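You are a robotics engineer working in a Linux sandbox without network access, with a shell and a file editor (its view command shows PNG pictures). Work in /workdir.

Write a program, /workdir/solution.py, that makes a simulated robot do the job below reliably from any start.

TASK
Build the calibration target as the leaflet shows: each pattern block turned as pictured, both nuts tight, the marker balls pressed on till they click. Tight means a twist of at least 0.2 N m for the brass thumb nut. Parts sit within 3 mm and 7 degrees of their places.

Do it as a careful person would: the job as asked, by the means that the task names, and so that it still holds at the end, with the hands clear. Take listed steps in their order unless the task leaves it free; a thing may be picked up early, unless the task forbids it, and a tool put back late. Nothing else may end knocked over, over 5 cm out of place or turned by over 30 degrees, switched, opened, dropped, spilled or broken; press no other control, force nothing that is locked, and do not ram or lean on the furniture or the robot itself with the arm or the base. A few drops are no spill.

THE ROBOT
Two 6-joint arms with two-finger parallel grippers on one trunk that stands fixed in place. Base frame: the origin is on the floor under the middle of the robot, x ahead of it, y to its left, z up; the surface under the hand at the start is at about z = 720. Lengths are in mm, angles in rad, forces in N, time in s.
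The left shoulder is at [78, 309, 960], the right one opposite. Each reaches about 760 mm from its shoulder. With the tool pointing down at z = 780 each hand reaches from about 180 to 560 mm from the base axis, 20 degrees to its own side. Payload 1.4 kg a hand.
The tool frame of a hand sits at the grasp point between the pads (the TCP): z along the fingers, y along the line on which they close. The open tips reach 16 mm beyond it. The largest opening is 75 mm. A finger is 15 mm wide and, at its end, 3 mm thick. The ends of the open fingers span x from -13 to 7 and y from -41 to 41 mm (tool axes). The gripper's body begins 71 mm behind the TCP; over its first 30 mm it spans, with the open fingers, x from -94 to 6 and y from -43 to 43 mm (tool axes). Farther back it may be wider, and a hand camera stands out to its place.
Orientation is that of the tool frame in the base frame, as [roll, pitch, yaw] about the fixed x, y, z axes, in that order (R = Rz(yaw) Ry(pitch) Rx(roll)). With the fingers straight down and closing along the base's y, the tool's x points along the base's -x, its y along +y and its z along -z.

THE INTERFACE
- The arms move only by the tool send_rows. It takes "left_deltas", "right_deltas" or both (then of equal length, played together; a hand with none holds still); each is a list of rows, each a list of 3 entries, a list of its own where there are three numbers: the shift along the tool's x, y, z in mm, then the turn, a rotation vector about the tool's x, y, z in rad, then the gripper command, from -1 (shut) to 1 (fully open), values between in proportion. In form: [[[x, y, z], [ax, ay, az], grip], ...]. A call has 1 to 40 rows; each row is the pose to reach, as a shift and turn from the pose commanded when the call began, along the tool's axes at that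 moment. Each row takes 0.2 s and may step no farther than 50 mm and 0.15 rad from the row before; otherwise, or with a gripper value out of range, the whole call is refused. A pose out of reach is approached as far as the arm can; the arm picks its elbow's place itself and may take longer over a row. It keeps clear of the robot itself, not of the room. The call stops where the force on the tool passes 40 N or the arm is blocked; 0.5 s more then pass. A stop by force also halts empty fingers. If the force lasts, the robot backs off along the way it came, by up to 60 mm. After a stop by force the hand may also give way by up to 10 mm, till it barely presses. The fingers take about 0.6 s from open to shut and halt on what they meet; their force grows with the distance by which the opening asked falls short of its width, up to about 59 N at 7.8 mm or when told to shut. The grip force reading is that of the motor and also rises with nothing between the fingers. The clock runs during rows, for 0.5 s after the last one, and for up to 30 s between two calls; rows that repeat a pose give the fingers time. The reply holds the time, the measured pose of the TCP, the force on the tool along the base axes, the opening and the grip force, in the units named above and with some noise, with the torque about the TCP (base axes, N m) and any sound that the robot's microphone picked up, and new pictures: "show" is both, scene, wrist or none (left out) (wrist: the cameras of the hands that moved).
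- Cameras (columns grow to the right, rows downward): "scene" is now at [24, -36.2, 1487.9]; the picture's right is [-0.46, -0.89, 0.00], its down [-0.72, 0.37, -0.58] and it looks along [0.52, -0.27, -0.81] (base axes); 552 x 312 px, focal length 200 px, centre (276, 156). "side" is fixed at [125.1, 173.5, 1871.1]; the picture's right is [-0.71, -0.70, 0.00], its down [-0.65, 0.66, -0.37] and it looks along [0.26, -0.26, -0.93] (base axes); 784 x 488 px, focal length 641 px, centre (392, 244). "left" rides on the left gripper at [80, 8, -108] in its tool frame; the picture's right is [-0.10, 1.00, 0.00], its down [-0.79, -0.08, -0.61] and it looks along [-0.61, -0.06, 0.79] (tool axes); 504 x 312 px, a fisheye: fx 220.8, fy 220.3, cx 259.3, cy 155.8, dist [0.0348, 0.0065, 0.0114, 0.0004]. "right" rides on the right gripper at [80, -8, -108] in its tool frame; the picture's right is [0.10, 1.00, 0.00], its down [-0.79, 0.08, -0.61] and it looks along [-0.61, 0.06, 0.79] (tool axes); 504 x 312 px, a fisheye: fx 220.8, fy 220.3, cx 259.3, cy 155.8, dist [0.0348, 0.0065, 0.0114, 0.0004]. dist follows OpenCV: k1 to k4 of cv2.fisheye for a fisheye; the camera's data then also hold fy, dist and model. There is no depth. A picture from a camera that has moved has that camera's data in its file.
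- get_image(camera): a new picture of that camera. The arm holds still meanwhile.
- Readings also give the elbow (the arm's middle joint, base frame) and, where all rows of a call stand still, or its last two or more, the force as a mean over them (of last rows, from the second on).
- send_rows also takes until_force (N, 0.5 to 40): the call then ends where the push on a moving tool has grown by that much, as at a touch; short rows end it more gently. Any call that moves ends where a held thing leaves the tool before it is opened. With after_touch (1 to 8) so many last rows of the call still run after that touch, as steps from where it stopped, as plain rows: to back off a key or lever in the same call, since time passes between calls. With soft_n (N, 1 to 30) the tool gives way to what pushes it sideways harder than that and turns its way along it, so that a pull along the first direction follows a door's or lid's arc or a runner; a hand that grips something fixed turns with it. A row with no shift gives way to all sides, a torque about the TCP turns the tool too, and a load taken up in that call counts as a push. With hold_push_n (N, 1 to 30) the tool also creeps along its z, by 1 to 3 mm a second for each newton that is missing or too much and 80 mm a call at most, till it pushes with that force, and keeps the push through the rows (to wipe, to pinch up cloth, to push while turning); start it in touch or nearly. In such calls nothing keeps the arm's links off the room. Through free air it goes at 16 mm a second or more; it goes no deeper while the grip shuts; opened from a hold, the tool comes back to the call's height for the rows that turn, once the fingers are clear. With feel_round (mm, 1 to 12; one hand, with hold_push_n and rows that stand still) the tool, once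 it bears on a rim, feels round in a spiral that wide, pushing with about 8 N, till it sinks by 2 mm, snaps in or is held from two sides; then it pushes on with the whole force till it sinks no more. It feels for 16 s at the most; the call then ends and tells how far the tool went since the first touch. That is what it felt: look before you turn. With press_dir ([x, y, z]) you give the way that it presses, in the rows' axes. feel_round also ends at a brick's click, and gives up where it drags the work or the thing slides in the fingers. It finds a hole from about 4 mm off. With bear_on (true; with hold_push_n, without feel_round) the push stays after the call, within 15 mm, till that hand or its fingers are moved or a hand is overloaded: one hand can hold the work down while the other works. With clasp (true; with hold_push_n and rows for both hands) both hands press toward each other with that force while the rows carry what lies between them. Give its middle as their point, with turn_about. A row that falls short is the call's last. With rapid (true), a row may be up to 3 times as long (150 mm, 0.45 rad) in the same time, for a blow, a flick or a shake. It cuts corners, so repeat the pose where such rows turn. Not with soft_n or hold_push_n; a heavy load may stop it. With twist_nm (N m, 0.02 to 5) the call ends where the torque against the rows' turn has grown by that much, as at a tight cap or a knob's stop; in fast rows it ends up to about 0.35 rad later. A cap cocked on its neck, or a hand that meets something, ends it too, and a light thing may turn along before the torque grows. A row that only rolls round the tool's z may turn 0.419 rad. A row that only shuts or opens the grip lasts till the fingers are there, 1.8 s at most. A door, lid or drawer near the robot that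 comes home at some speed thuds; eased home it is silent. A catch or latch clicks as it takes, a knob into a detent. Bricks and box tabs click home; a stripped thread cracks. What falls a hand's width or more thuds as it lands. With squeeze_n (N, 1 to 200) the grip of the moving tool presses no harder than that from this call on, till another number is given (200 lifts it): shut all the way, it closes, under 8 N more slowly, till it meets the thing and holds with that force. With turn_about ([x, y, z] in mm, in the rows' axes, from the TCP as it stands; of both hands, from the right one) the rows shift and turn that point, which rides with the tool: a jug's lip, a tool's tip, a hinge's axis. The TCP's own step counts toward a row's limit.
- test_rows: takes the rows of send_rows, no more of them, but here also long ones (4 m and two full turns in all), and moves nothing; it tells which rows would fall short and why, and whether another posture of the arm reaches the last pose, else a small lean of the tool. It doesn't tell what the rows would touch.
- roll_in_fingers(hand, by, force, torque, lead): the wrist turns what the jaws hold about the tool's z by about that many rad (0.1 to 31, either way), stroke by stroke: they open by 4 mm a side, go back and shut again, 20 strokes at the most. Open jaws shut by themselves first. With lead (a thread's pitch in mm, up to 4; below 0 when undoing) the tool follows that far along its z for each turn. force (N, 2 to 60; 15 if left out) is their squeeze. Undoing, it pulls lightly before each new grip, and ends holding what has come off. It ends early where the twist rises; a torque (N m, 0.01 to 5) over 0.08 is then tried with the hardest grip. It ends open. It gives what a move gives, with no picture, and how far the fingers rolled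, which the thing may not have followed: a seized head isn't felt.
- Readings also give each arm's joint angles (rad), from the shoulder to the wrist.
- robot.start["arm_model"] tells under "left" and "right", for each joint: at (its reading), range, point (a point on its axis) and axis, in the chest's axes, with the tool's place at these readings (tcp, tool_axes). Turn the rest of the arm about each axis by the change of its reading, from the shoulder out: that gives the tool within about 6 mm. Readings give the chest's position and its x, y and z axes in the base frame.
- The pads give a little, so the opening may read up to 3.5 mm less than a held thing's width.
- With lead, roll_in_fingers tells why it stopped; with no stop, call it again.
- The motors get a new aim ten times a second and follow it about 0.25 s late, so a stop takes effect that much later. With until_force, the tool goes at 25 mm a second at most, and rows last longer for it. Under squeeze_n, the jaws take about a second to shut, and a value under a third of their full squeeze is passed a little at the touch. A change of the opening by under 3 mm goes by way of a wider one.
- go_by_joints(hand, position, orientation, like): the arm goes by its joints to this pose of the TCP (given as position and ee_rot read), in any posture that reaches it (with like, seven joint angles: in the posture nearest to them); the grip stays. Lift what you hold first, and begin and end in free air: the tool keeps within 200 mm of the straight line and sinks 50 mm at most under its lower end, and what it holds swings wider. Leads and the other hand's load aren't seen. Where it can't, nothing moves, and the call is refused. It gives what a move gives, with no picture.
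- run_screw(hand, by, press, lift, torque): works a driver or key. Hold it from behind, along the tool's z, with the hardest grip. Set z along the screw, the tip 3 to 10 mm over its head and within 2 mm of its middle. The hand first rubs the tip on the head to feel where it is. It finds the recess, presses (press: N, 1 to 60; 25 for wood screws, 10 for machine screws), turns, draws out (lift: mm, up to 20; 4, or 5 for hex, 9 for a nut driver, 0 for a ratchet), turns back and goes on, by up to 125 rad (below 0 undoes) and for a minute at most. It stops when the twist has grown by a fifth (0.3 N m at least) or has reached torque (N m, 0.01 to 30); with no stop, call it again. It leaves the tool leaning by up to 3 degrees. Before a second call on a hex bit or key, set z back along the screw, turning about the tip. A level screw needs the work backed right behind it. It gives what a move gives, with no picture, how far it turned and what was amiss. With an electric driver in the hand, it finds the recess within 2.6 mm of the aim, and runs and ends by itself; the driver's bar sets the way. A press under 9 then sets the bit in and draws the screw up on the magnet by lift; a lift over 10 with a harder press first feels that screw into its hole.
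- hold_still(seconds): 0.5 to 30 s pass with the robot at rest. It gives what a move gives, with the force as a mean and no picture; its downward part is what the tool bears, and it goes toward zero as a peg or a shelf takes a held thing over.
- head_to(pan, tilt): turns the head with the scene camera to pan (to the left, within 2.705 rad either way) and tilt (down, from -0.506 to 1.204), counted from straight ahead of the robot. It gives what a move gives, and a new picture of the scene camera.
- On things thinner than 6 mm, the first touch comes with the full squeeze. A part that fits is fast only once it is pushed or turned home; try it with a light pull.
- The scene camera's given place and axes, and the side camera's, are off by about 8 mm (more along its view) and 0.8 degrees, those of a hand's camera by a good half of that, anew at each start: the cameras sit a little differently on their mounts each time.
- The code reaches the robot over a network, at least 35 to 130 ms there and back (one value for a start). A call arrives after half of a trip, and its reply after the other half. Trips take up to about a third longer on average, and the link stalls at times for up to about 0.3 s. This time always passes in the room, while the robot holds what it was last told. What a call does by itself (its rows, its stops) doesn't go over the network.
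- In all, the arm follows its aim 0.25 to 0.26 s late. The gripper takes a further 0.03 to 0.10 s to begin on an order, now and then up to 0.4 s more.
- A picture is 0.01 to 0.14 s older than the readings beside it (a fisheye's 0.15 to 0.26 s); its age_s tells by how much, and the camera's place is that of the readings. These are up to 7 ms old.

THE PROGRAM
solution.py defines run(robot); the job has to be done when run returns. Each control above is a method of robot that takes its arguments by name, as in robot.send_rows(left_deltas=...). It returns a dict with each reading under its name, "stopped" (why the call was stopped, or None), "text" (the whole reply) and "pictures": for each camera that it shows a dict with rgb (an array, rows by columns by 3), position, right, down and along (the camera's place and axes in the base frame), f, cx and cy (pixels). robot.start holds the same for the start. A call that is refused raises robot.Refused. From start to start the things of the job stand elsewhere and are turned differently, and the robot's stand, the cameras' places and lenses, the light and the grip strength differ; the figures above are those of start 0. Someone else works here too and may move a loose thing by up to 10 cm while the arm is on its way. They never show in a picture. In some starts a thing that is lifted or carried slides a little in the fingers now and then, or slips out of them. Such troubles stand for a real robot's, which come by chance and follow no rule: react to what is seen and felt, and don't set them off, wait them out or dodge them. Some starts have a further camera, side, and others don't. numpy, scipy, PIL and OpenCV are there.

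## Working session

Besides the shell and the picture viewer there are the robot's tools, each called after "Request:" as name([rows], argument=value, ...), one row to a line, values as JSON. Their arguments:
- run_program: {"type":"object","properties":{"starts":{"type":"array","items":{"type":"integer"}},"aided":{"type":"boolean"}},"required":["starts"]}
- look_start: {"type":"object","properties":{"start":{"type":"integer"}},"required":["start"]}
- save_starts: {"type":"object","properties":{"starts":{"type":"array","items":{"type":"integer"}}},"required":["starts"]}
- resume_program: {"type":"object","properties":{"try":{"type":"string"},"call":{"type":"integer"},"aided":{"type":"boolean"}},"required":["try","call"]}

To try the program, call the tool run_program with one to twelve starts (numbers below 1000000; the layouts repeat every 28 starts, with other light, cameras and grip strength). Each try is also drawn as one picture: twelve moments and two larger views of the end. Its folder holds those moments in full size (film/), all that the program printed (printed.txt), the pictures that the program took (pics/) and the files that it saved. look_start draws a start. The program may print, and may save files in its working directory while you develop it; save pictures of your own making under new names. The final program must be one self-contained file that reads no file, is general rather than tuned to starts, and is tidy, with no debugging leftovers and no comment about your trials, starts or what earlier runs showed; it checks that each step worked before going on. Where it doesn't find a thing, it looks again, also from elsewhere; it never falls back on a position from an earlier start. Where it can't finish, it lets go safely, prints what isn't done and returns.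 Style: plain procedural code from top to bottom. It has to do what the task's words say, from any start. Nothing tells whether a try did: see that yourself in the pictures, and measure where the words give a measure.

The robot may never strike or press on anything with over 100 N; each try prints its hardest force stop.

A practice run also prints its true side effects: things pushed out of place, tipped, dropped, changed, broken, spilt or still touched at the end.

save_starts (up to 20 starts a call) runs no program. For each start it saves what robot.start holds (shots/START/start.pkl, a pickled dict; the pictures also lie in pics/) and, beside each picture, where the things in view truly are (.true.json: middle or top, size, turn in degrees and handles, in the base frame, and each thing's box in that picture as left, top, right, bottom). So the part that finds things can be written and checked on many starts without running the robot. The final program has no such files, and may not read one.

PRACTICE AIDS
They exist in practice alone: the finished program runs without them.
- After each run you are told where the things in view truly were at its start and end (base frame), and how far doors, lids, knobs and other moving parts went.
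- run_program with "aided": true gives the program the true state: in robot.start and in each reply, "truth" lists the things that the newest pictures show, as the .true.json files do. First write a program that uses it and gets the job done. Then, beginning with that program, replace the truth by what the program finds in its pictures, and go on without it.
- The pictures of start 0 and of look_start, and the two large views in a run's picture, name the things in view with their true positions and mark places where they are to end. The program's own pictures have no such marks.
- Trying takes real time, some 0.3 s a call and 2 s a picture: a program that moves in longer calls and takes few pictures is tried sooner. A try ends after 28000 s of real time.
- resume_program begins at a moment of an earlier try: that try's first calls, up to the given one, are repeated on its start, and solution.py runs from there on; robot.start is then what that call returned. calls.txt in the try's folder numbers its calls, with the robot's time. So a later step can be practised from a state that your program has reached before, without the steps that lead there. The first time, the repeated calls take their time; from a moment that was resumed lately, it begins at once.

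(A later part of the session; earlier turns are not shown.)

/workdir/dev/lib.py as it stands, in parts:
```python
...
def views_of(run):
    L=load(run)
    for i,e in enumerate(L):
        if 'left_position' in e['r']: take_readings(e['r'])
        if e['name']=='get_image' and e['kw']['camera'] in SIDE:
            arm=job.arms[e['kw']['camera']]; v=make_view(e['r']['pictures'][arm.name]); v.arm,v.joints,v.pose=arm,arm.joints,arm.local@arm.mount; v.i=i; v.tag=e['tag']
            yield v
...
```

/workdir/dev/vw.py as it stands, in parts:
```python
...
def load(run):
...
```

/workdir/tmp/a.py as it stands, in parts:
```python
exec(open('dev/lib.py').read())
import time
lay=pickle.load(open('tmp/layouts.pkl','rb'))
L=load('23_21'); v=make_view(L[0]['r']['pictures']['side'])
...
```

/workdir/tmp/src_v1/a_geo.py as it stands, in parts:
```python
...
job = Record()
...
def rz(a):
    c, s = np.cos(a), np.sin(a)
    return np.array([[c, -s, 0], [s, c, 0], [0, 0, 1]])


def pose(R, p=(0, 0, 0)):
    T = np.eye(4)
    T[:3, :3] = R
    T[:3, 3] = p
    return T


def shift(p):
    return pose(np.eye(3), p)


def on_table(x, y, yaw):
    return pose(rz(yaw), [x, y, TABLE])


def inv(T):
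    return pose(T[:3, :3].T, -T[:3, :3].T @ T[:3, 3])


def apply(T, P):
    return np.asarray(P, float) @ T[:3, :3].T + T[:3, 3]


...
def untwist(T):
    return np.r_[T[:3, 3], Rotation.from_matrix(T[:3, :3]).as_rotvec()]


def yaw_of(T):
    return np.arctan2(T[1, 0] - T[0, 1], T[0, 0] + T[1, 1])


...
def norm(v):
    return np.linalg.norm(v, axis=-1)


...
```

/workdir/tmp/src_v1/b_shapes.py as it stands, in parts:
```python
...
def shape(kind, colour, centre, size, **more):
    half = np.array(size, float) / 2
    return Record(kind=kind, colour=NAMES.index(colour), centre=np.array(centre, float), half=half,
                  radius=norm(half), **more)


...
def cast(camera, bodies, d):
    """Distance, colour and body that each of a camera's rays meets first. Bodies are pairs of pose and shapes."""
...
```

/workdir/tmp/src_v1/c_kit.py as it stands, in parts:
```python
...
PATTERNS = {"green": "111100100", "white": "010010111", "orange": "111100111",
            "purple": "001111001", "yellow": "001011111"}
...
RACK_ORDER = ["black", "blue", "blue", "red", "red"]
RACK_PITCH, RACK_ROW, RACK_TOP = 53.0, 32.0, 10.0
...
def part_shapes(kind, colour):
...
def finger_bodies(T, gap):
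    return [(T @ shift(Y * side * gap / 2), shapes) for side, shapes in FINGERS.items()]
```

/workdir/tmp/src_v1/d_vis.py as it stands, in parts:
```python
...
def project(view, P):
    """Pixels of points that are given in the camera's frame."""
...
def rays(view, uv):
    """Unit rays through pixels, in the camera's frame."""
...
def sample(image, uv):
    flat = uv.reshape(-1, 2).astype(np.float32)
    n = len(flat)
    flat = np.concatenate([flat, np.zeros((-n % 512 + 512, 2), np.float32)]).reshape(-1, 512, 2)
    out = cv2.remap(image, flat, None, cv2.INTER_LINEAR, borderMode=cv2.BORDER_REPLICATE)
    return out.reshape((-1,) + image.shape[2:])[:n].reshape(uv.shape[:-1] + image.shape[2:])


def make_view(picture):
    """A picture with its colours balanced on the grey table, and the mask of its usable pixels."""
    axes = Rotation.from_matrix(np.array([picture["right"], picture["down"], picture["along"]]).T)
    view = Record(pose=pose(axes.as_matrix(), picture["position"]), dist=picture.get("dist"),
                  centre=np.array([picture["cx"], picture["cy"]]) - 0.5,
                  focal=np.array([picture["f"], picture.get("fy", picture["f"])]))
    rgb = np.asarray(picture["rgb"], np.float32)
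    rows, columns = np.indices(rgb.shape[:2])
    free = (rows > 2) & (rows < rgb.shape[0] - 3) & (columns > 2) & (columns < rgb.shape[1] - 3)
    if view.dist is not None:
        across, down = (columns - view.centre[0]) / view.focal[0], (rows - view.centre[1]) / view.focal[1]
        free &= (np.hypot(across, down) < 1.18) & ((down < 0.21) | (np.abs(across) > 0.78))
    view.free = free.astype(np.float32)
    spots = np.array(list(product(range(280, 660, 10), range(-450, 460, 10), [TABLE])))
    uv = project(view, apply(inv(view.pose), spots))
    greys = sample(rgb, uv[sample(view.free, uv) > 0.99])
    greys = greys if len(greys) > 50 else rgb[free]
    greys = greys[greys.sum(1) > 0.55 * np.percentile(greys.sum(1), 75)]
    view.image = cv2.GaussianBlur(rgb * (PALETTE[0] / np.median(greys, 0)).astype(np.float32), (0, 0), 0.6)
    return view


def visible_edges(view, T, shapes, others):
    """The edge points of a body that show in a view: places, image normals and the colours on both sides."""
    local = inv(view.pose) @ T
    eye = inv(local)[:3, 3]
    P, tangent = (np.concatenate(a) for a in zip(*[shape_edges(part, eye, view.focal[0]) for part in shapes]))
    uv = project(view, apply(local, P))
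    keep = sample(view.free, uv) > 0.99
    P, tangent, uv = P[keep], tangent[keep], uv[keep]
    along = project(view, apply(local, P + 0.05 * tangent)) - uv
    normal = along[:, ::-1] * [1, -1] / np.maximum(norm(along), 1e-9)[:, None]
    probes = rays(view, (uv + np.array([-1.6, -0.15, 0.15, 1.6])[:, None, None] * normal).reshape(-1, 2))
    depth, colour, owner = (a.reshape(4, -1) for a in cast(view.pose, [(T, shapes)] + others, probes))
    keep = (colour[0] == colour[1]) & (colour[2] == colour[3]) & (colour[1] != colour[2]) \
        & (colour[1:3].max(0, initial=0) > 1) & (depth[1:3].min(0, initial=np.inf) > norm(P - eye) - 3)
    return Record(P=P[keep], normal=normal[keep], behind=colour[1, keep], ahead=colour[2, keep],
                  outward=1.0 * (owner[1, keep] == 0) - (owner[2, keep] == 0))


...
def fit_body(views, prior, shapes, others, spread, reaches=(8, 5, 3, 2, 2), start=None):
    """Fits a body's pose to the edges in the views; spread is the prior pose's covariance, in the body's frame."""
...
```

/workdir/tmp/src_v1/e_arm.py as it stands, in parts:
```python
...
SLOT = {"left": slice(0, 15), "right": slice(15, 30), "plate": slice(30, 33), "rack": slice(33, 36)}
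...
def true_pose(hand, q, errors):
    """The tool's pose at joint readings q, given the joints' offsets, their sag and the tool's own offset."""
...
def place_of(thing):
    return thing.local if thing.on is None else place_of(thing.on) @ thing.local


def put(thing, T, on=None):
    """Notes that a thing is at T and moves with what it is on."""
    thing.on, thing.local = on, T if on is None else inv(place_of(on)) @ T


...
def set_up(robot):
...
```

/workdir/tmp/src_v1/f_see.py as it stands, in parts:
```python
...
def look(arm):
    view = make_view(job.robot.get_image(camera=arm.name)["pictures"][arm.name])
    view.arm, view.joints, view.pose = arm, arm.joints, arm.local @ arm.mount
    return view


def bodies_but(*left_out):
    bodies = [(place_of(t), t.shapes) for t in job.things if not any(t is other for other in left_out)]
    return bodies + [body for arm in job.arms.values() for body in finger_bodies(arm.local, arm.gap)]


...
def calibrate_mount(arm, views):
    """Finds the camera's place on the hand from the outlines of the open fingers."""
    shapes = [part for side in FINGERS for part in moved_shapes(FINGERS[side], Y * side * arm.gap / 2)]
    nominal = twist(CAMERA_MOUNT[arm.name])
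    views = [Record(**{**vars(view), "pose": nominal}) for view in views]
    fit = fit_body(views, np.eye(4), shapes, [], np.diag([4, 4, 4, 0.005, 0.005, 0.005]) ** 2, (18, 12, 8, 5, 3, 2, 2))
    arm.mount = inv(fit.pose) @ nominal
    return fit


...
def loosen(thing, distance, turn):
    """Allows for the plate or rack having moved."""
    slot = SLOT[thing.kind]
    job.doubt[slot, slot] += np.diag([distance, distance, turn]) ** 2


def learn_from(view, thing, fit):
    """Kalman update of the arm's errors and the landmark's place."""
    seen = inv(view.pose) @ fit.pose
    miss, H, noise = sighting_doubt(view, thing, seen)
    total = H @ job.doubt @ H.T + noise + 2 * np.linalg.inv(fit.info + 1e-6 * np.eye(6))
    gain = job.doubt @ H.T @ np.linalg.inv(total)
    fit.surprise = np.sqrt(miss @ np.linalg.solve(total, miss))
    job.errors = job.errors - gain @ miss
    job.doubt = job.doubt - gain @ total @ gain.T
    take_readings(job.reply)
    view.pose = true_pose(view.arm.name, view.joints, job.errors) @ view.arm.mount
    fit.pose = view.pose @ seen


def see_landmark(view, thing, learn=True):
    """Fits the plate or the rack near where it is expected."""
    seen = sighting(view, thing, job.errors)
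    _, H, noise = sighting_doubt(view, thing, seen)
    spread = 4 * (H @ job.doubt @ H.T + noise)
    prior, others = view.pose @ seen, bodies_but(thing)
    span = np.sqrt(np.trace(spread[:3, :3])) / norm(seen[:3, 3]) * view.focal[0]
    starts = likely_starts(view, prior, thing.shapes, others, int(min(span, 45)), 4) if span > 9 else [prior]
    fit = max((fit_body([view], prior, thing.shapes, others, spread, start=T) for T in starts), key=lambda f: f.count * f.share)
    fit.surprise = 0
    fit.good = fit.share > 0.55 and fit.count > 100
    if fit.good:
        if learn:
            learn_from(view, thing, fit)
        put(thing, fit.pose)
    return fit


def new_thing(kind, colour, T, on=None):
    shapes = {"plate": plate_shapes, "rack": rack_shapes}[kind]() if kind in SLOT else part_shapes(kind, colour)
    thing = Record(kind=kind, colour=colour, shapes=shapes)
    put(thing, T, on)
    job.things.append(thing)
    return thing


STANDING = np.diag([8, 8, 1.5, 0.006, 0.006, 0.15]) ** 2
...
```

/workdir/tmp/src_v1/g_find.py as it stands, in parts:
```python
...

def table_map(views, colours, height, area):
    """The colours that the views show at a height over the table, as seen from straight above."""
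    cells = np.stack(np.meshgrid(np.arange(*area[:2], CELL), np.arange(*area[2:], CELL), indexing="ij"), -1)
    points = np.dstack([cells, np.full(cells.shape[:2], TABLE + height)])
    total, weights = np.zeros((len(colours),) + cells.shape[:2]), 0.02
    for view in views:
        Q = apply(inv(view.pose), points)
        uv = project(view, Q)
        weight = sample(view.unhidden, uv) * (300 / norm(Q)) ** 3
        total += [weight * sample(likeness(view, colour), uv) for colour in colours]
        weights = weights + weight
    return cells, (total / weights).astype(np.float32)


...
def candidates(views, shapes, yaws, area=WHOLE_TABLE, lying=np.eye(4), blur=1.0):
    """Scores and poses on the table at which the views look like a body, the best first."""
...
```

View /workdir/tmp/v.png

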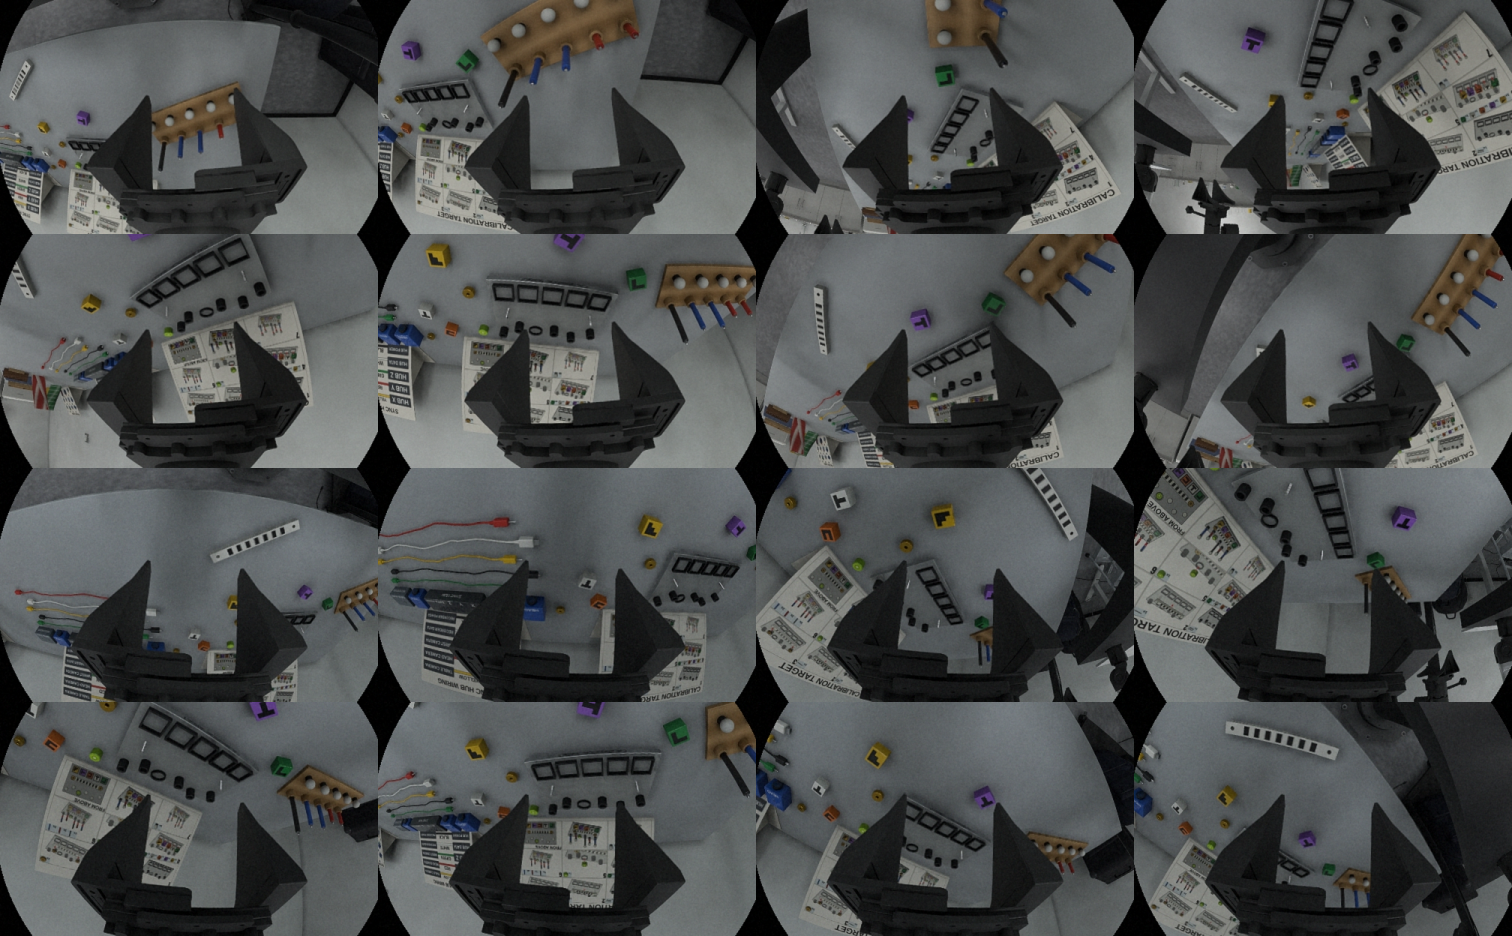

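```bash
cd /workdir
python3 - <<'E'
import re
s=open('src/g_find.py').read()
s=s.replace('''def table_map(views''','''def unhidden(view, bodies):
    """The mask of a view's pixels that none of the bodies hides."""
    rows, columns = view.free.shape
    grid = np.stack(np.meshgrid(np.arange(0, columns, 4), np.arange(0, rows, 4)), -1) + 1.5
    hidden = cast(view.pose, bodies, rays(view, grid.reshape(-1, 2)))[1].reshape(grid.shape[:2]) > 1
    return view.free * (1 - cv2.resize(cv2.dilate(hidden.astype(np.float32), np.ones((3, 3))), (columns, rows)))


def table_map(views''')
open('src/g_find.py','w').write(s)
s=open('src/f_see.py').read()
s=s.replace('''arm.local @ arm.mount
    return view''','''arm.local @ arm.mount
    view.gap = arm.gap
    return view''')
open('src/f_see.py','w').write(s)
E
cat > tmp/b.py <<'E'
exec(open('dev/lib.py').read())
import time
cv2.setNumThreads(1)
def show(T):
    v = untwist(T); return np.r_[v[:3], np.degrees(v[3:])].round(1)
lay=pickle.load(open('tmp/layouts.pkl','rb'))
def bodies_but(*left_out):
    return [(place_of(t), t.shapes) for t in job.things if not any(t is other for other in left_out)]
_ve=visible_edges
def fingers_in(view): return finger_bodies(view.pose@inv(view.arm.mount),view.gap) if view.gap is not None else []
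def visible_edges(view,T,shapes,others): return _ve(view,T,shapes,others+fingers_in(view))
for s in [int(a) for a in sys.argv[1:]]:
    t0=time.time()
    L=load(f'23_{s}'); set_up(Record(start=L[0]['r']))
    head=make_view([e for e in L if e['name']=='head_to'][0]['r']['pictures']['scene']); head.unhidden=head.free
    for kind,d in(('plate',(10,.03)),('rack',(20,.06))):
        t=new_thing(kind,None,np.eye(4)); T=candidates([head],t.shapes,np.radians(np.arange(-90,90,5)))[0][1]
        put(t,T); job.errors[SLOT[kind]]=[*T[:2,3],yaw_of(T)]; loosen(t,*d); setattr(job,kind,t)
    for k, c in enumerate(RACK_ORDER):
        new_thing('post', c, T @ shift([RACK_ROW, (k - 2) * RACK_PITCH, RACK_TOP]), job.rack)
        new_thing('ball', 'pearl', T @ shift([-RACK_ROW, (k - 2) * RACK_PITCH, RACK_TOP]), job.rack)
    V=list(views_of(f'23_{s}'))
    for v in V: v.gap=75
    print('start',s)
    for h,arm in job.arms.items():
        vs=[v for v in V if v.arm is arm]
        f=calibrate_mount(arm,[Record(**{**vars(v),'gap':None}) for v in (vs[1],vs[4],vs[6])]); out=[f'{h} m{f.share:.2f}']
        for t in (job.plate,job.rack):
            for i in (5,4,6,3,2,1,7,0):
                v=vs[i]; v.pose=true_pose(h,v.joints,job.errors)@arm.mount; f=see_landmark(v,t)
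                out.append(f'{f.share:.2f}/{f.count}/{f.surprise:.0f}'[1:])
            out.append('|')
        print(' ',*out)
    for v in V: v.pose=true_pose(v.arm.name,v.joints,job.errors)@v.arm.mount; v.unhidden=unhidden(v,fingers_in(v))
    print('  ',show(inv(lay[s][1])@place_of(job.rack)),round(time.time()-t0,1))
    pickle.dump(({k:v for k,v in vars(job).items() if k not in('robot',)},[v.pose for v in V]),open(f'tmp/sv_{s}.pkl','wb'))
E
export OMP_NUM_THREADS=1 OPENBLAS_NUM_THREADS=1; python3 tmp/b.py 1 2 6 7 9 11 > tmp/o1 2>&1 & python3 tmp/b.py 13 14 17 19 21 23 > tmp/o2 2>&1; wait; cat tmp/o1 tmp/o2
```

```text
start 1
  left m0.87 .99/758/2 .99/492/1 .97/427/1 .99/456/1 .97/264/1 .96/351/2 .96/131/1 .99/208/1 | .86/132/1 .00/0/0 .99/118/1 .00/0/0 .96/105/1 .98/124/1 .96/157/1 .97/112/1 |
  right m0.86 .99/796/1 .98/513/1 .98/474/2 .99/473/1 .00/302/2 .99/358/3 .99/127/2 .00/228/2 | .94/49/0 .92/132/1 .98/98/0 .98/46/0 .00/0/0 .00/0/0 .00/0/0 .97/58/0 |
   [5.  5.  0.4 0.  0.1 0.4] 4.8
start 2
  left m0.95 .93/708/3 .86/347/1 .92/522/2 .89/337/2 .89/366/3 .90/359/3 .94/241/3 .96/235/1 | .74/45/0 .00/0/0 .76/26/0 .00/0/0 .00/0/0 .71/74/0 .88/76/0 .90/166/2 |
  right m0.88 .00/807/4 .99/599/2 .97/293/1 .99/493/3 .99/187/2 .99/281/4 .91/86/0 .00/171/1 | .00/0/0 .98/111/2 .98/41/0 .74/28/0 .00/0/0 .00/0/0 .00/0/0 .96/27/0 |
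   [ 22.4 -13.    0.4  -0.2  -0.   -1.7] 5.6
start 6
  left m0.89 .99/560/3 .99/427/1 .96/148/1 .98/416/1 .99/81/0 .98/222/2 .00/0/0 .00/25/0 | .82/106/1 .98/55/0 .98/193/1 .00/45/0 .99/164/1 .00/199/1 .98/129/1 .98/64/0 |
  right m0.80 .55/263/5 .95/660/13 .22/66/0 .89/386/6 .89/372/4 .95/350/4 .99/95/0 .93/101/2 | .90/86/0 .95/137/1 .99/84/0 .96/104/3 .00/19/0 .00/29/0 .00/0/0 .96/85/0 |
   [-1.9 23.2  2.8  0.3  0.3  1.2] 4.9
start 7
  left m0.87 .94/733/1 .84/480/2 .87/152/1 .84/362/2 .82/84/0 .91/212/3 .00/0/0 .94/159/1 | .96/158/1 .00/13/0 .97/189/1 .98/54/0 .98/159/2 .98/120/1 .95/151/2 .98/135/1 |
  right m0.88 .94/632/3 .99/372/1 .94/528/2 .98/321/1 .93/462/2 .98/435/3 .91/241/2 .99/193/2 | .96/65/0 .94/117/1 .96/105/2 .97/125/1 .00/13/0 .00/25/0 .00/15/0 .00/84/0 |
   [-8.9 10.3 -0.2 -0.2  0.2  1. ] 4.9
start 9
  left m0.87 .99/602/2 .98/613/1 .98/342/1 .99/526/1 .99/296/1 .98/285/3 .00/10/0 .99/75/0 | .79/119/1 .00/0/0 .00/111/1 .00/0/0 .00/90/0 .97/122/3 .98/133/2 .99/121/1 |
  right m0.88 .00/621/2 .98/637/1 .99/333/1 .99/548/2 .98/266/2 .99/319/2 .00/0/0 .97/35/0 | .97/56/0 .94/136/1 .00/58/0 .00/87/0 .00/0/0 .00/0/0 .00/0/0 .99/67/0 |
   [ 6.6 -2.2  1.1  0.2  0.1 -0.4] 5.2
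start 11
  left m0.93 .98/692/1 .97/588/1 .99/276/2 .99/520/1 .97/232/1 .99/304/3 .91/42/0 .00/153/1 | .65/44/0 .00/0/0 .92/93/0 .00/0/0 .91/107/1 .99/119/2 .94/146/2 .99/164/1 |
  right m0.88 .88/618/3 .92/608/1 .91/406/1 .92/442/2 .93/339/3 .95/364/2 .87/34/0 .98/94/0 | .00/33/0 .96/107/2 .96/100/0 .96/109/2 .00/0/0 .00/0/0 .00/0/0 .91/53/0 |
   [ 1.4 -2.2 -0.3 -0.2  0.2 -0.9] 5.2
start 13
  left m0.83 .98/593/2 .98/662/1 .99/359/1 .00/518/1 .00/333/1 .95/307/2 .86/42/0 .00/49/0 | .94/125/1 .00/0/0 .98/110/1 .00/0/0 .97/114/1 .00/237/3 .97/167/2 .99/139/1 |
  right m0.91 .96/579/3 .95/505/2 .99/151/1 .99/492/1 .98/112/1 .97/273/3 .00/0/0 .00/0/0 | .98/45/0 .97/117/2 .00/25/0 .00/39/0 .00/0/0 .00/0/0 .00/0/0 .95/61/0 |
   [ 1.8 -7.9  0.9 -0.2  0.2 -1.6] 4.5
start 14
  left m0.90 .98/632/1 .99/476/2 .97/207/1 .98/326/1 .92/23/0 .99/159/4 .00/0/0 .98/189/2 | .88/173/1 .98/125/1 .99/199/1 .98/102/1 .93/183/1 .00/182/2 .97/116/2 .98/82/0 |
  right m0.90 .98/587/3 .00/130/2 .00/614/2 .99/213/1 .97/573/2 .98/490/2 .00/366/2 .99/162/2 | .86/151/1 .99/153/2 .92/69/0 .98/96/0 .00/43/0 .00/67/0 .00/45/0 .00/86/0 |
   [-4.5  8.8  0.3 -0.3  0.1  1.3] 4.9
start 17
  left m0.90 .96/679/3 .93/536/2 .95/289/1 .96/497/1 .87/236/1 .96/260/3 .98/52/0 .99/141/1 | .82/86/0 .00/0/0 .83/102/1 .00/0/0 .98/152/2 .99/132/2 .94/158/2 .99/145/1 |
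  right m0.89 .99/666/1 .98/641/1 .97/428/1 .99/462/1 .00/387/2 .99/375/2 .85/56/0 .99/151/1 | .00/62/0 .00/162/1 .99/122/2 .00/54/0 .00/0/0 .00/20/0 .00/11/0 .96/76/0 |
   [ 9.4 -7.5  1.8  0.2 -0.1 -1.2] 5.1
start 19
  left m0.92 .97/551/2 .98/443/1 .99/167/1 .98/426/1 .97/113/1 .98/234/2 .00/0/0 .98/52/0 | .66/89/0 .00/0/0 .84/133/1 .00/0/0 .00/150/2 .99/203/2 .98/144/1 .00/143/1 |
  right m0.88 .96/530/2 .96/656/1 .96/304/1 .99/511/2 .93/352/2 .99/298/2 .90/70/0 .00/0/0 | .95/38/0 .86/95/0 .00/58/0 .00/95/0 .00/7/0 .00/12/0 .00/0/0 .99/82/0 |
   [-2.3 -3.7 -0.2 -0.1  0.2 -0.7] 4.7
start 21
  left m0.89 .97/583/2 .99/444/2 .00/83/0 .99/315/1 .94/96/0 .89/182/3 .00/0/0 .00/138/1 | .59/57/0 .00/0/0 .87/138/1 .93/79/0 .99/181/2 .00/133/4 .93/179/3 .00/145/1 |
  right m0.86 .96/511/1 .99/376/1 .00/531/2 .98/241/2 .97/558/1 .98/452/1 .98/265/1 .94/103/1 | .97/70/0 .97/131/2 .99/135/1 .98/182/2 .00/43/0 .00/37/0 .00/59/0 .98/112/0 |
   [ 0.1 -1.   0.2  0.   0.  -0.2] 4.1
start 23
  left m0.89 .97/593/1 .95/603/1 .97/310/1 .98/555/1 .95/226/2 .97/290/4 .00/0/0 .00/44/0 | .95/75/0 .00/0/0 .93/94/0 .00/0/0 .97/106/1 .98/115/1 .93/152/2 .97/132/2 |
  right m0.90 .99/620/1 .98/634/1 .93/286/1 .00/558/1 .99/242/1 .00/319/2 .00/0/0 .95/53/0 | .00/23/0 .97/59/0 .97/96/0 .99/105/1 .00/0/0 .00/0/0 .00/0/0 .96/50/0 |
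   [-8.6  1.7  0.5 -0.1  0.1 -0.1] 4.0
```

```bash
cd /workdir; python3 - <<'E'
s=open('src/d_vis.py').read()
s=s.replace('''dist=picture.get("dist"),
''','''dist=picture.get("dist"), fingers=[],
''')
s=s.replace('''def visible_edges(view''','''def fingers_in(view):
    return [(view.pose @ T, shapes) for T, shapes in view.fingers]


def visible_edges(view''')
s=s.replace("cast(view.pose, [(T, shapes)] + others, probes))","cast(view.pose, [(T, shapes)] + others + fingers_in(view), probes))")
open('src/d_vis.py','w').write(s)
s=open('src/f_see.py').read()
s=s.replace('''    view.arm, view.joints, view.pose = arm, arm.joints, arm.local @ arm.mount
    view.gap = arm.gap
    return view
''','''    view.arm, view.joints, view.gap = arm, arm.joints, arm.gap
    return locate(view)


def locate(view):
    """Gives a hand's view its pose, as the arm's errors are now estimated."""
    view.pose = true_pose(view.arm.name, view.joints, job.errors) @ view.arm.mount
    view.fingers = finger_bodies(inv(view.arm.mount), view.gap)
    return view
''')
s=s.replace('''    bodies = [(place_of(t), t.shapes) for t in job.things if not any(t is other for other in left_out)]
    return bodies + [body for arm in job.arms.values() for body in finger_bodies(arm.local, arm.gap)]''','''    return [(place_of(t), t.shapes) for t in job.things if not any(t is other for other in left_out)]''')
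s=s.replace('''"pose": nominal})''','''"pose": nominal, "fingers": []})''')
s=s.replace('''    view.pose = true_pose(view.arm.name, view.joints, job.errors) @ view.arm.mount
    fit.pose = view.pose @ seen''','''    fit.pose = locate(view).pose @ seen''')
s=s.replace("prior, others = view.pose @ seen, bodies_but(thing)","prior, others = locate(view).pose @ seen, bodies_but(thing)")
s=s.replace("int(min(span, 45)), 4)","int(min(span, 60)), 5)").replace("fit.share > 0.55 and fit.count > 100","fit.share > 0.72 and fit.count > 80")
open('src/f_see.py','w').write(s)
s=open('dev/lib.py').read()
s=s.replace("v.arm,v.joints,v.pose=arm,arm.joints,arm.local@arm.mount;","v.arm,v.joints,v.gap=arm,arm.joints,arm.gap; locate(v);")
s+='''
def show(T):
    v = untwist(T); return np.r_[v[:3], np.degrees(v[3:])].round(1)
def overlay(view, things=None, sc=2):
    im = cv2.resize(np.clip(view.image[:, :, ::-1] * 1.3, 0, 255).astype('uint8'), None, fx=sc, fy=sc, interpolation=cv2.INTER_CUBIC)
    for t in (job.things if things is None else things):
        e = visible_edges(view, place_of(t), t.shapes, bodies_but(t))
        for u, v in (project(view, apply(inv(view.pose) @ place_of(t), e.P)) + .5) * sc - .5:
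            cv2.circle(im, (int(round(u)), int(round(v))), 0, (0, 0, 255), -1)
    return im
import time
cv2.setNumThreads(1)
lay=pickle.load(open('/workdir/tmp/layouts.pkl','rb'))
'''
open('dev/lib.py','w').write(s)
s=open('tmp/b.py').read()
a=s.index('import time'); b=s.index('for s in [int')
s=s[:a]+s[b:]
s=s.replace("[Record(**{**vars(v),'gap':None}) for v in (vs[1],vs[4],vs[6])]","[vs[1],vs[4],vs[6]]").replace("print(' ',*out)","s==6 and print(' ',*out)")
open('tmp/b.py','w').write(s)
E
python3 tmp/b.py 6
cat > tmp/c.py <<'E'
exec(open('dev/lib.py').read())
KIT=[('bar','white','striped')]+[('block',c,c+' pattern') for c in PATTERNS]+[('level','lime','level'),('nut','brass','nut')]
for s in [int(a) for a in sys.argv[1:]]:
    t0=time.time(); st,_=pickle.load(open(f'tmp/sv_{s}.pkl','rb')); vars(job).update(st)
    V=[v for k,v in enumerate(views_of(f'23_{s}')) if k%9<8]
    for v in V: v.unhidden=unhidden(v,fingers_in(v))
    G=place_of(job.rack)@inv(lay[s][1]); print('start',s)
    for kind,col,name in KIT:
        sh=part_shapes(kind,col); yaws={'bar':np.radians(range(0,180,4)),'block':np.radians(range(0,360,15))}.get(kind,[0])
        C=candidates(V,sh,yaws)[:3]; out=[]
        tr=[G@on_table(*t['centre'][:2],np.radians(t['yaw']+90)) for t in lay[s][2] if name in t['name']]
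        for sc,T in C:
            e=min([show(inv(A)@T) for A in tr],key=lambda e:norm(e[:2])); ok=norm(e[:2])<25
            near=sorted([v for v in V if sample(v.unhidden,project(v,apply(inv(v.pose)@T,[[0,0,15]])))[0]>.9],key=lambda v:norm((v.pose-T)[:3,3]))[:2]
            r=[]
            for v in near:
                F=[fit_body([v],T@pose(rz(k*np.pi/2)),sh,bodies_but(),STANDING) for k in range(4 if kind=='block' and ok else 1)]
                r.append(','.join(f'{f.share*100:.0f}' for f in F))
            if ok or sc>.2: out.append(f"{'*' if ok else '-'}{sc*100:.0f}"+(f'({e[5]:.0f})' if kind=='block' and ok else '')+':'+'/'.join(r))
        print(' ',col[:2],*out,end=';')
    print(round(time.time()-t0))
E
export OMP_NUM_THREADS=1 OPENBLAS_NUM_THREADS=1; python3 tmp/c.py 1 2 6 7 9 11 > tmp/o1 2>&1 & python3 tmp/c.py 13 14 17 19 21 23 > tmp/o2 2>&1; wait; cat tmp/o1 tmp/o2
```

```text
start 6
  left m0.89 .99/560/3 .99/427/1 .96/148/1 .98/416/1 .99/81/1 .98/222/2 .00/0/0 .00/25/0 | .82/107/1 .98/55/0 .98/192/1 .00/45/0 .99/164/1 .99/198/1 .98/129/1 .98/64/0 |
  right m0.80 .53/297/0 .60/412/0 .92/339/3 .92/395/3 .91/377/2 .96/356/3 .00/98/1 .91/101/1 | .94/92/1 .98/138/2 .00/83/1 .96/101/2 .00/19/0 .00/28/0 .00/0/0 .91/85/1 |
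   [-1.3 23.2  1.8  0.2  0.1  1.5] 6.4
start 1
  wh *42:78/76 *33:74/61 *32:66/56;  gr -33:11/22 -33:11/16 *32(-6):100,80,75,82/100,76,71,78;  wh *52(4):70,51,51,53/88,52,64,57 -31:18/22 -31:16/14;  or *33(-5):96,88,87,88/100,90,90,90 -32:5/13 -32:7/20;  pu *44(-2):89,64,71,64/100,76,80,75 -33:14/11 -33:7/17;  ye *42(4):89,75,66,72/89,72,62,73 -34:2/16 -33:11/15;  li *60:94/100;  br *63:100/100 *63:100/100 -52:34/42;14
start 2
  wh *41:100/85 *31:64/76 *30:66/52;  gr *41(-0):90,72,66,72/94,79,76,80 -33:12/19 -32:17/28;  wh *35(1):81,53,58,54/85,57,61,57 -31:9/14 -30:16/15;  or -31:0/0 *31(6):87,76,76,76/100,88,88,88 -31:5/21;  pu *46(7):82,52,59,52/100,73,78,73 -32:14/14 -32:17/19;  ye *41(-0):99,81,75,82/100,82,76,82 -34:0/8 -33:9/24;  li *59:87/93;  br *64:88/100 *59:100/100 -51:27/40;15
start 6
  wh *42:77/62 *31:68/41 *31:57/58;  gr *34(6):100,84,78,84/96,84,75,78 -31:8/0 -31:20/30;  wh *48(0):88,56,63,58/65,40,45,40 -29:9/4 -29:23/9;  or -29:3/0 -28:14/4 -28:0/10;  pu *41(6):93,63,69,63/90,63,68,63 -30:15/25 -30:11/21;  ye *37(6):92,77,76,83/97,76,72,80 -31:13/22 -31:16/0;  li *57:100/100;  br *67:100/100 *66:100/100 -48:45/80;16
start 7
  wh *41:71/52 *30:47/32 *30:48/28;  gr *39(-8):87,65,58,64/99,81,75,80 -32:25/26 -32:8/24;  wh *39(2):88,62,69,62/96,51,75,53 -32:21/9 -31:16/19;  or *33(5):93,83,83,84/93,82,82,82 -31:6/12 -31:2/12;  pu *37(2):100,73,78,73/100,73,78,73 -33:21/9 -32:16/11;  ye -33:12/19 -33:0/0 -33:7/11;  li *66:97/96;  br *66:100/100 *62:100/100 -51:45/38;15
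start 9
  wh *41:78/94 *31:62/75 -31:82/62;  gr *46(-1):100,86,80,86/100,82,76,82 -32:17/23 -31:24/25;  wh *45(1):82,59,64,59/64,46,47,43 -31:62/67 -30:18/58;  or -29:8/14 -29:15/21 -29:15/20;  pu *51(6):100,65,75,61/100,68,75,66 -31:10/19 -30:12/15;  ye *46(8):99,82,76,82/100,83,77,83 -32:9/20 -32:21/26;  li *58:100/100;  br *62:100/100 *50:100/100 -50:40/62;15
start 11
  wh *43:86/70 *34:69/78 *33:54/62;  gr *37(-7):97,77,67,82/100,85,80,85 -31:13/13 -31:26/21;  wh *45(4):71,45,53,47/77,49,55,51 -29:10/8 -29:15/21;  or -30:9/12 -29:9/2 -29:0/12;  pu *41(1):100,60,71,63/93,66,71,69 -31:12/14 -31:15/22;  ye *37(-6):100,85,80,86/95,80,72,77 -32:15/13 -32:0/14;  li *66:97/90;  br *65:92/100 *64:100/100 -52:35/44;14
start 13
  wh *47:74/70 *34:63/52 *34:63/69;  gr *46(4):100,80,73,81/95,80,75,80 -32:25/21 -31:16/10;  wh *48(4):83,60,64,62/65,39,43,36 -32:54/41 -30:10/17;  or *35(-9):99,89,89,89/93,83,84,84 -30:12/17 -29:15/28;  pu *49(-3):100,65,71,62/99,65,71,64 -31:14/21 -30:9/16;  ye *47(1):100,79,71,79/100,83,77,83 -33:15/20 -32:15/26;  li *60:97/96;  br *65:88/100 *58:100/100 -49:47/38;14
start 14
  wh *41:72/93 *30:63/70 *30:63/74;  gr *41(7):100,85,79,85/95,80,78,87 -32:15/21 -32:21/16;  wh *50(-9):100,52,61,52/68,42,47,40 -31:9/18 -30:10/52;  or -32:16/10 -32:2/13 -30:14/15;  pu *39(7):100,73,78,73/100,71,78,72 -33:19/19 -33:17/20;  ye *47(3):100,78,71,77/100,90,78,88 -33:6/15 -33:19/21;  li *65:88/100;  br *70:100/100 *59:100/90 -48:36/47;14
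start 17
  wh *43:73/63 *32:41/33 *32:51/19;  gr *44(1):100,65,58,72/86,70,67,71 -32:0/22 -31:27/9;  wh *50(-3):87,42,61,51/100,64,77,70 -30:19/12 -30:11/23;  or *37(-1):100,89,89,89/100,88,88,88 -30:26/22 -30:9/3;  pu *44(2):100,76,81,76/100,76,81,76 -31:10/19 -31:14/20;  ye -32:19/21 -32:10/5 -32:15/14;  li *59:100/100;  br *66:94/100 *60:97/100 -51:50/56;15
start 19
  wh *42:78/74 *31:51/55 *30:56/62;  gr *46(-4):99,78,71,78/100,82,76,82 -31:26/29 -31:30/23;  wh *44(5):81,48,55,48/61,60,49,47 -29:16/12 -29:8/23;  or *32(-2):99,85,86,87/99,89,88,89 -29:15/9 -29:15/12;  pu *38(3):97,73,77,70/98,70,77,70 -31:17/12 -30:12/7;  ye *34(-0):100,69,68,74/97,81,74,72 -32:19/24 -31:22/15;  li *63:80/93;  br *53:100/88 -49:45/80 *42:100/100;16
start 21
  wh *40:92/64 *30:69/44 *28:72/42;  gr *48(6):95,78,72,77/92,76,71,78 -32:21/30 -32:13/4;  wh *51(1):80,53,58,52/66,43,47,42 -31:24/7 -30:9/11;  or *41(-4):92,81,82,82/97,80,80,80 -31:15/13 -30:8/26;  pu *45(2):100,76,81,76/97,80,85,74 -32:12/12 -31:18/25;  ye *44(1):100,86,81,86/100,81,76,79 -33:14/21 -33:13/23;  li *56:100/100;  br *63:100/93 *61:100/86 -50:32/36;15
start 23
  wh *45:100/75 *33:84/51 *33:75/53;  gr *40(-10):100,85,80,85/100,84,78,84 -32:16/15 -32:8/16;  wh *43(-6):78,54,58,53/71,49,54,49 -29:11/18 -29:11/16;  or -30:0/0 -29:9/7 -28:9/19;  pu *47(-4):100,58,71,61/100,62,69,61 -31:6/19 -30:8/15;  ye *45(7):99,78,71,78/100,83,78,82 -33:0/0 -32:5/14;  li *60:100/100;  br *65:100/100 *62:100/86 -42:37/56;14
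```

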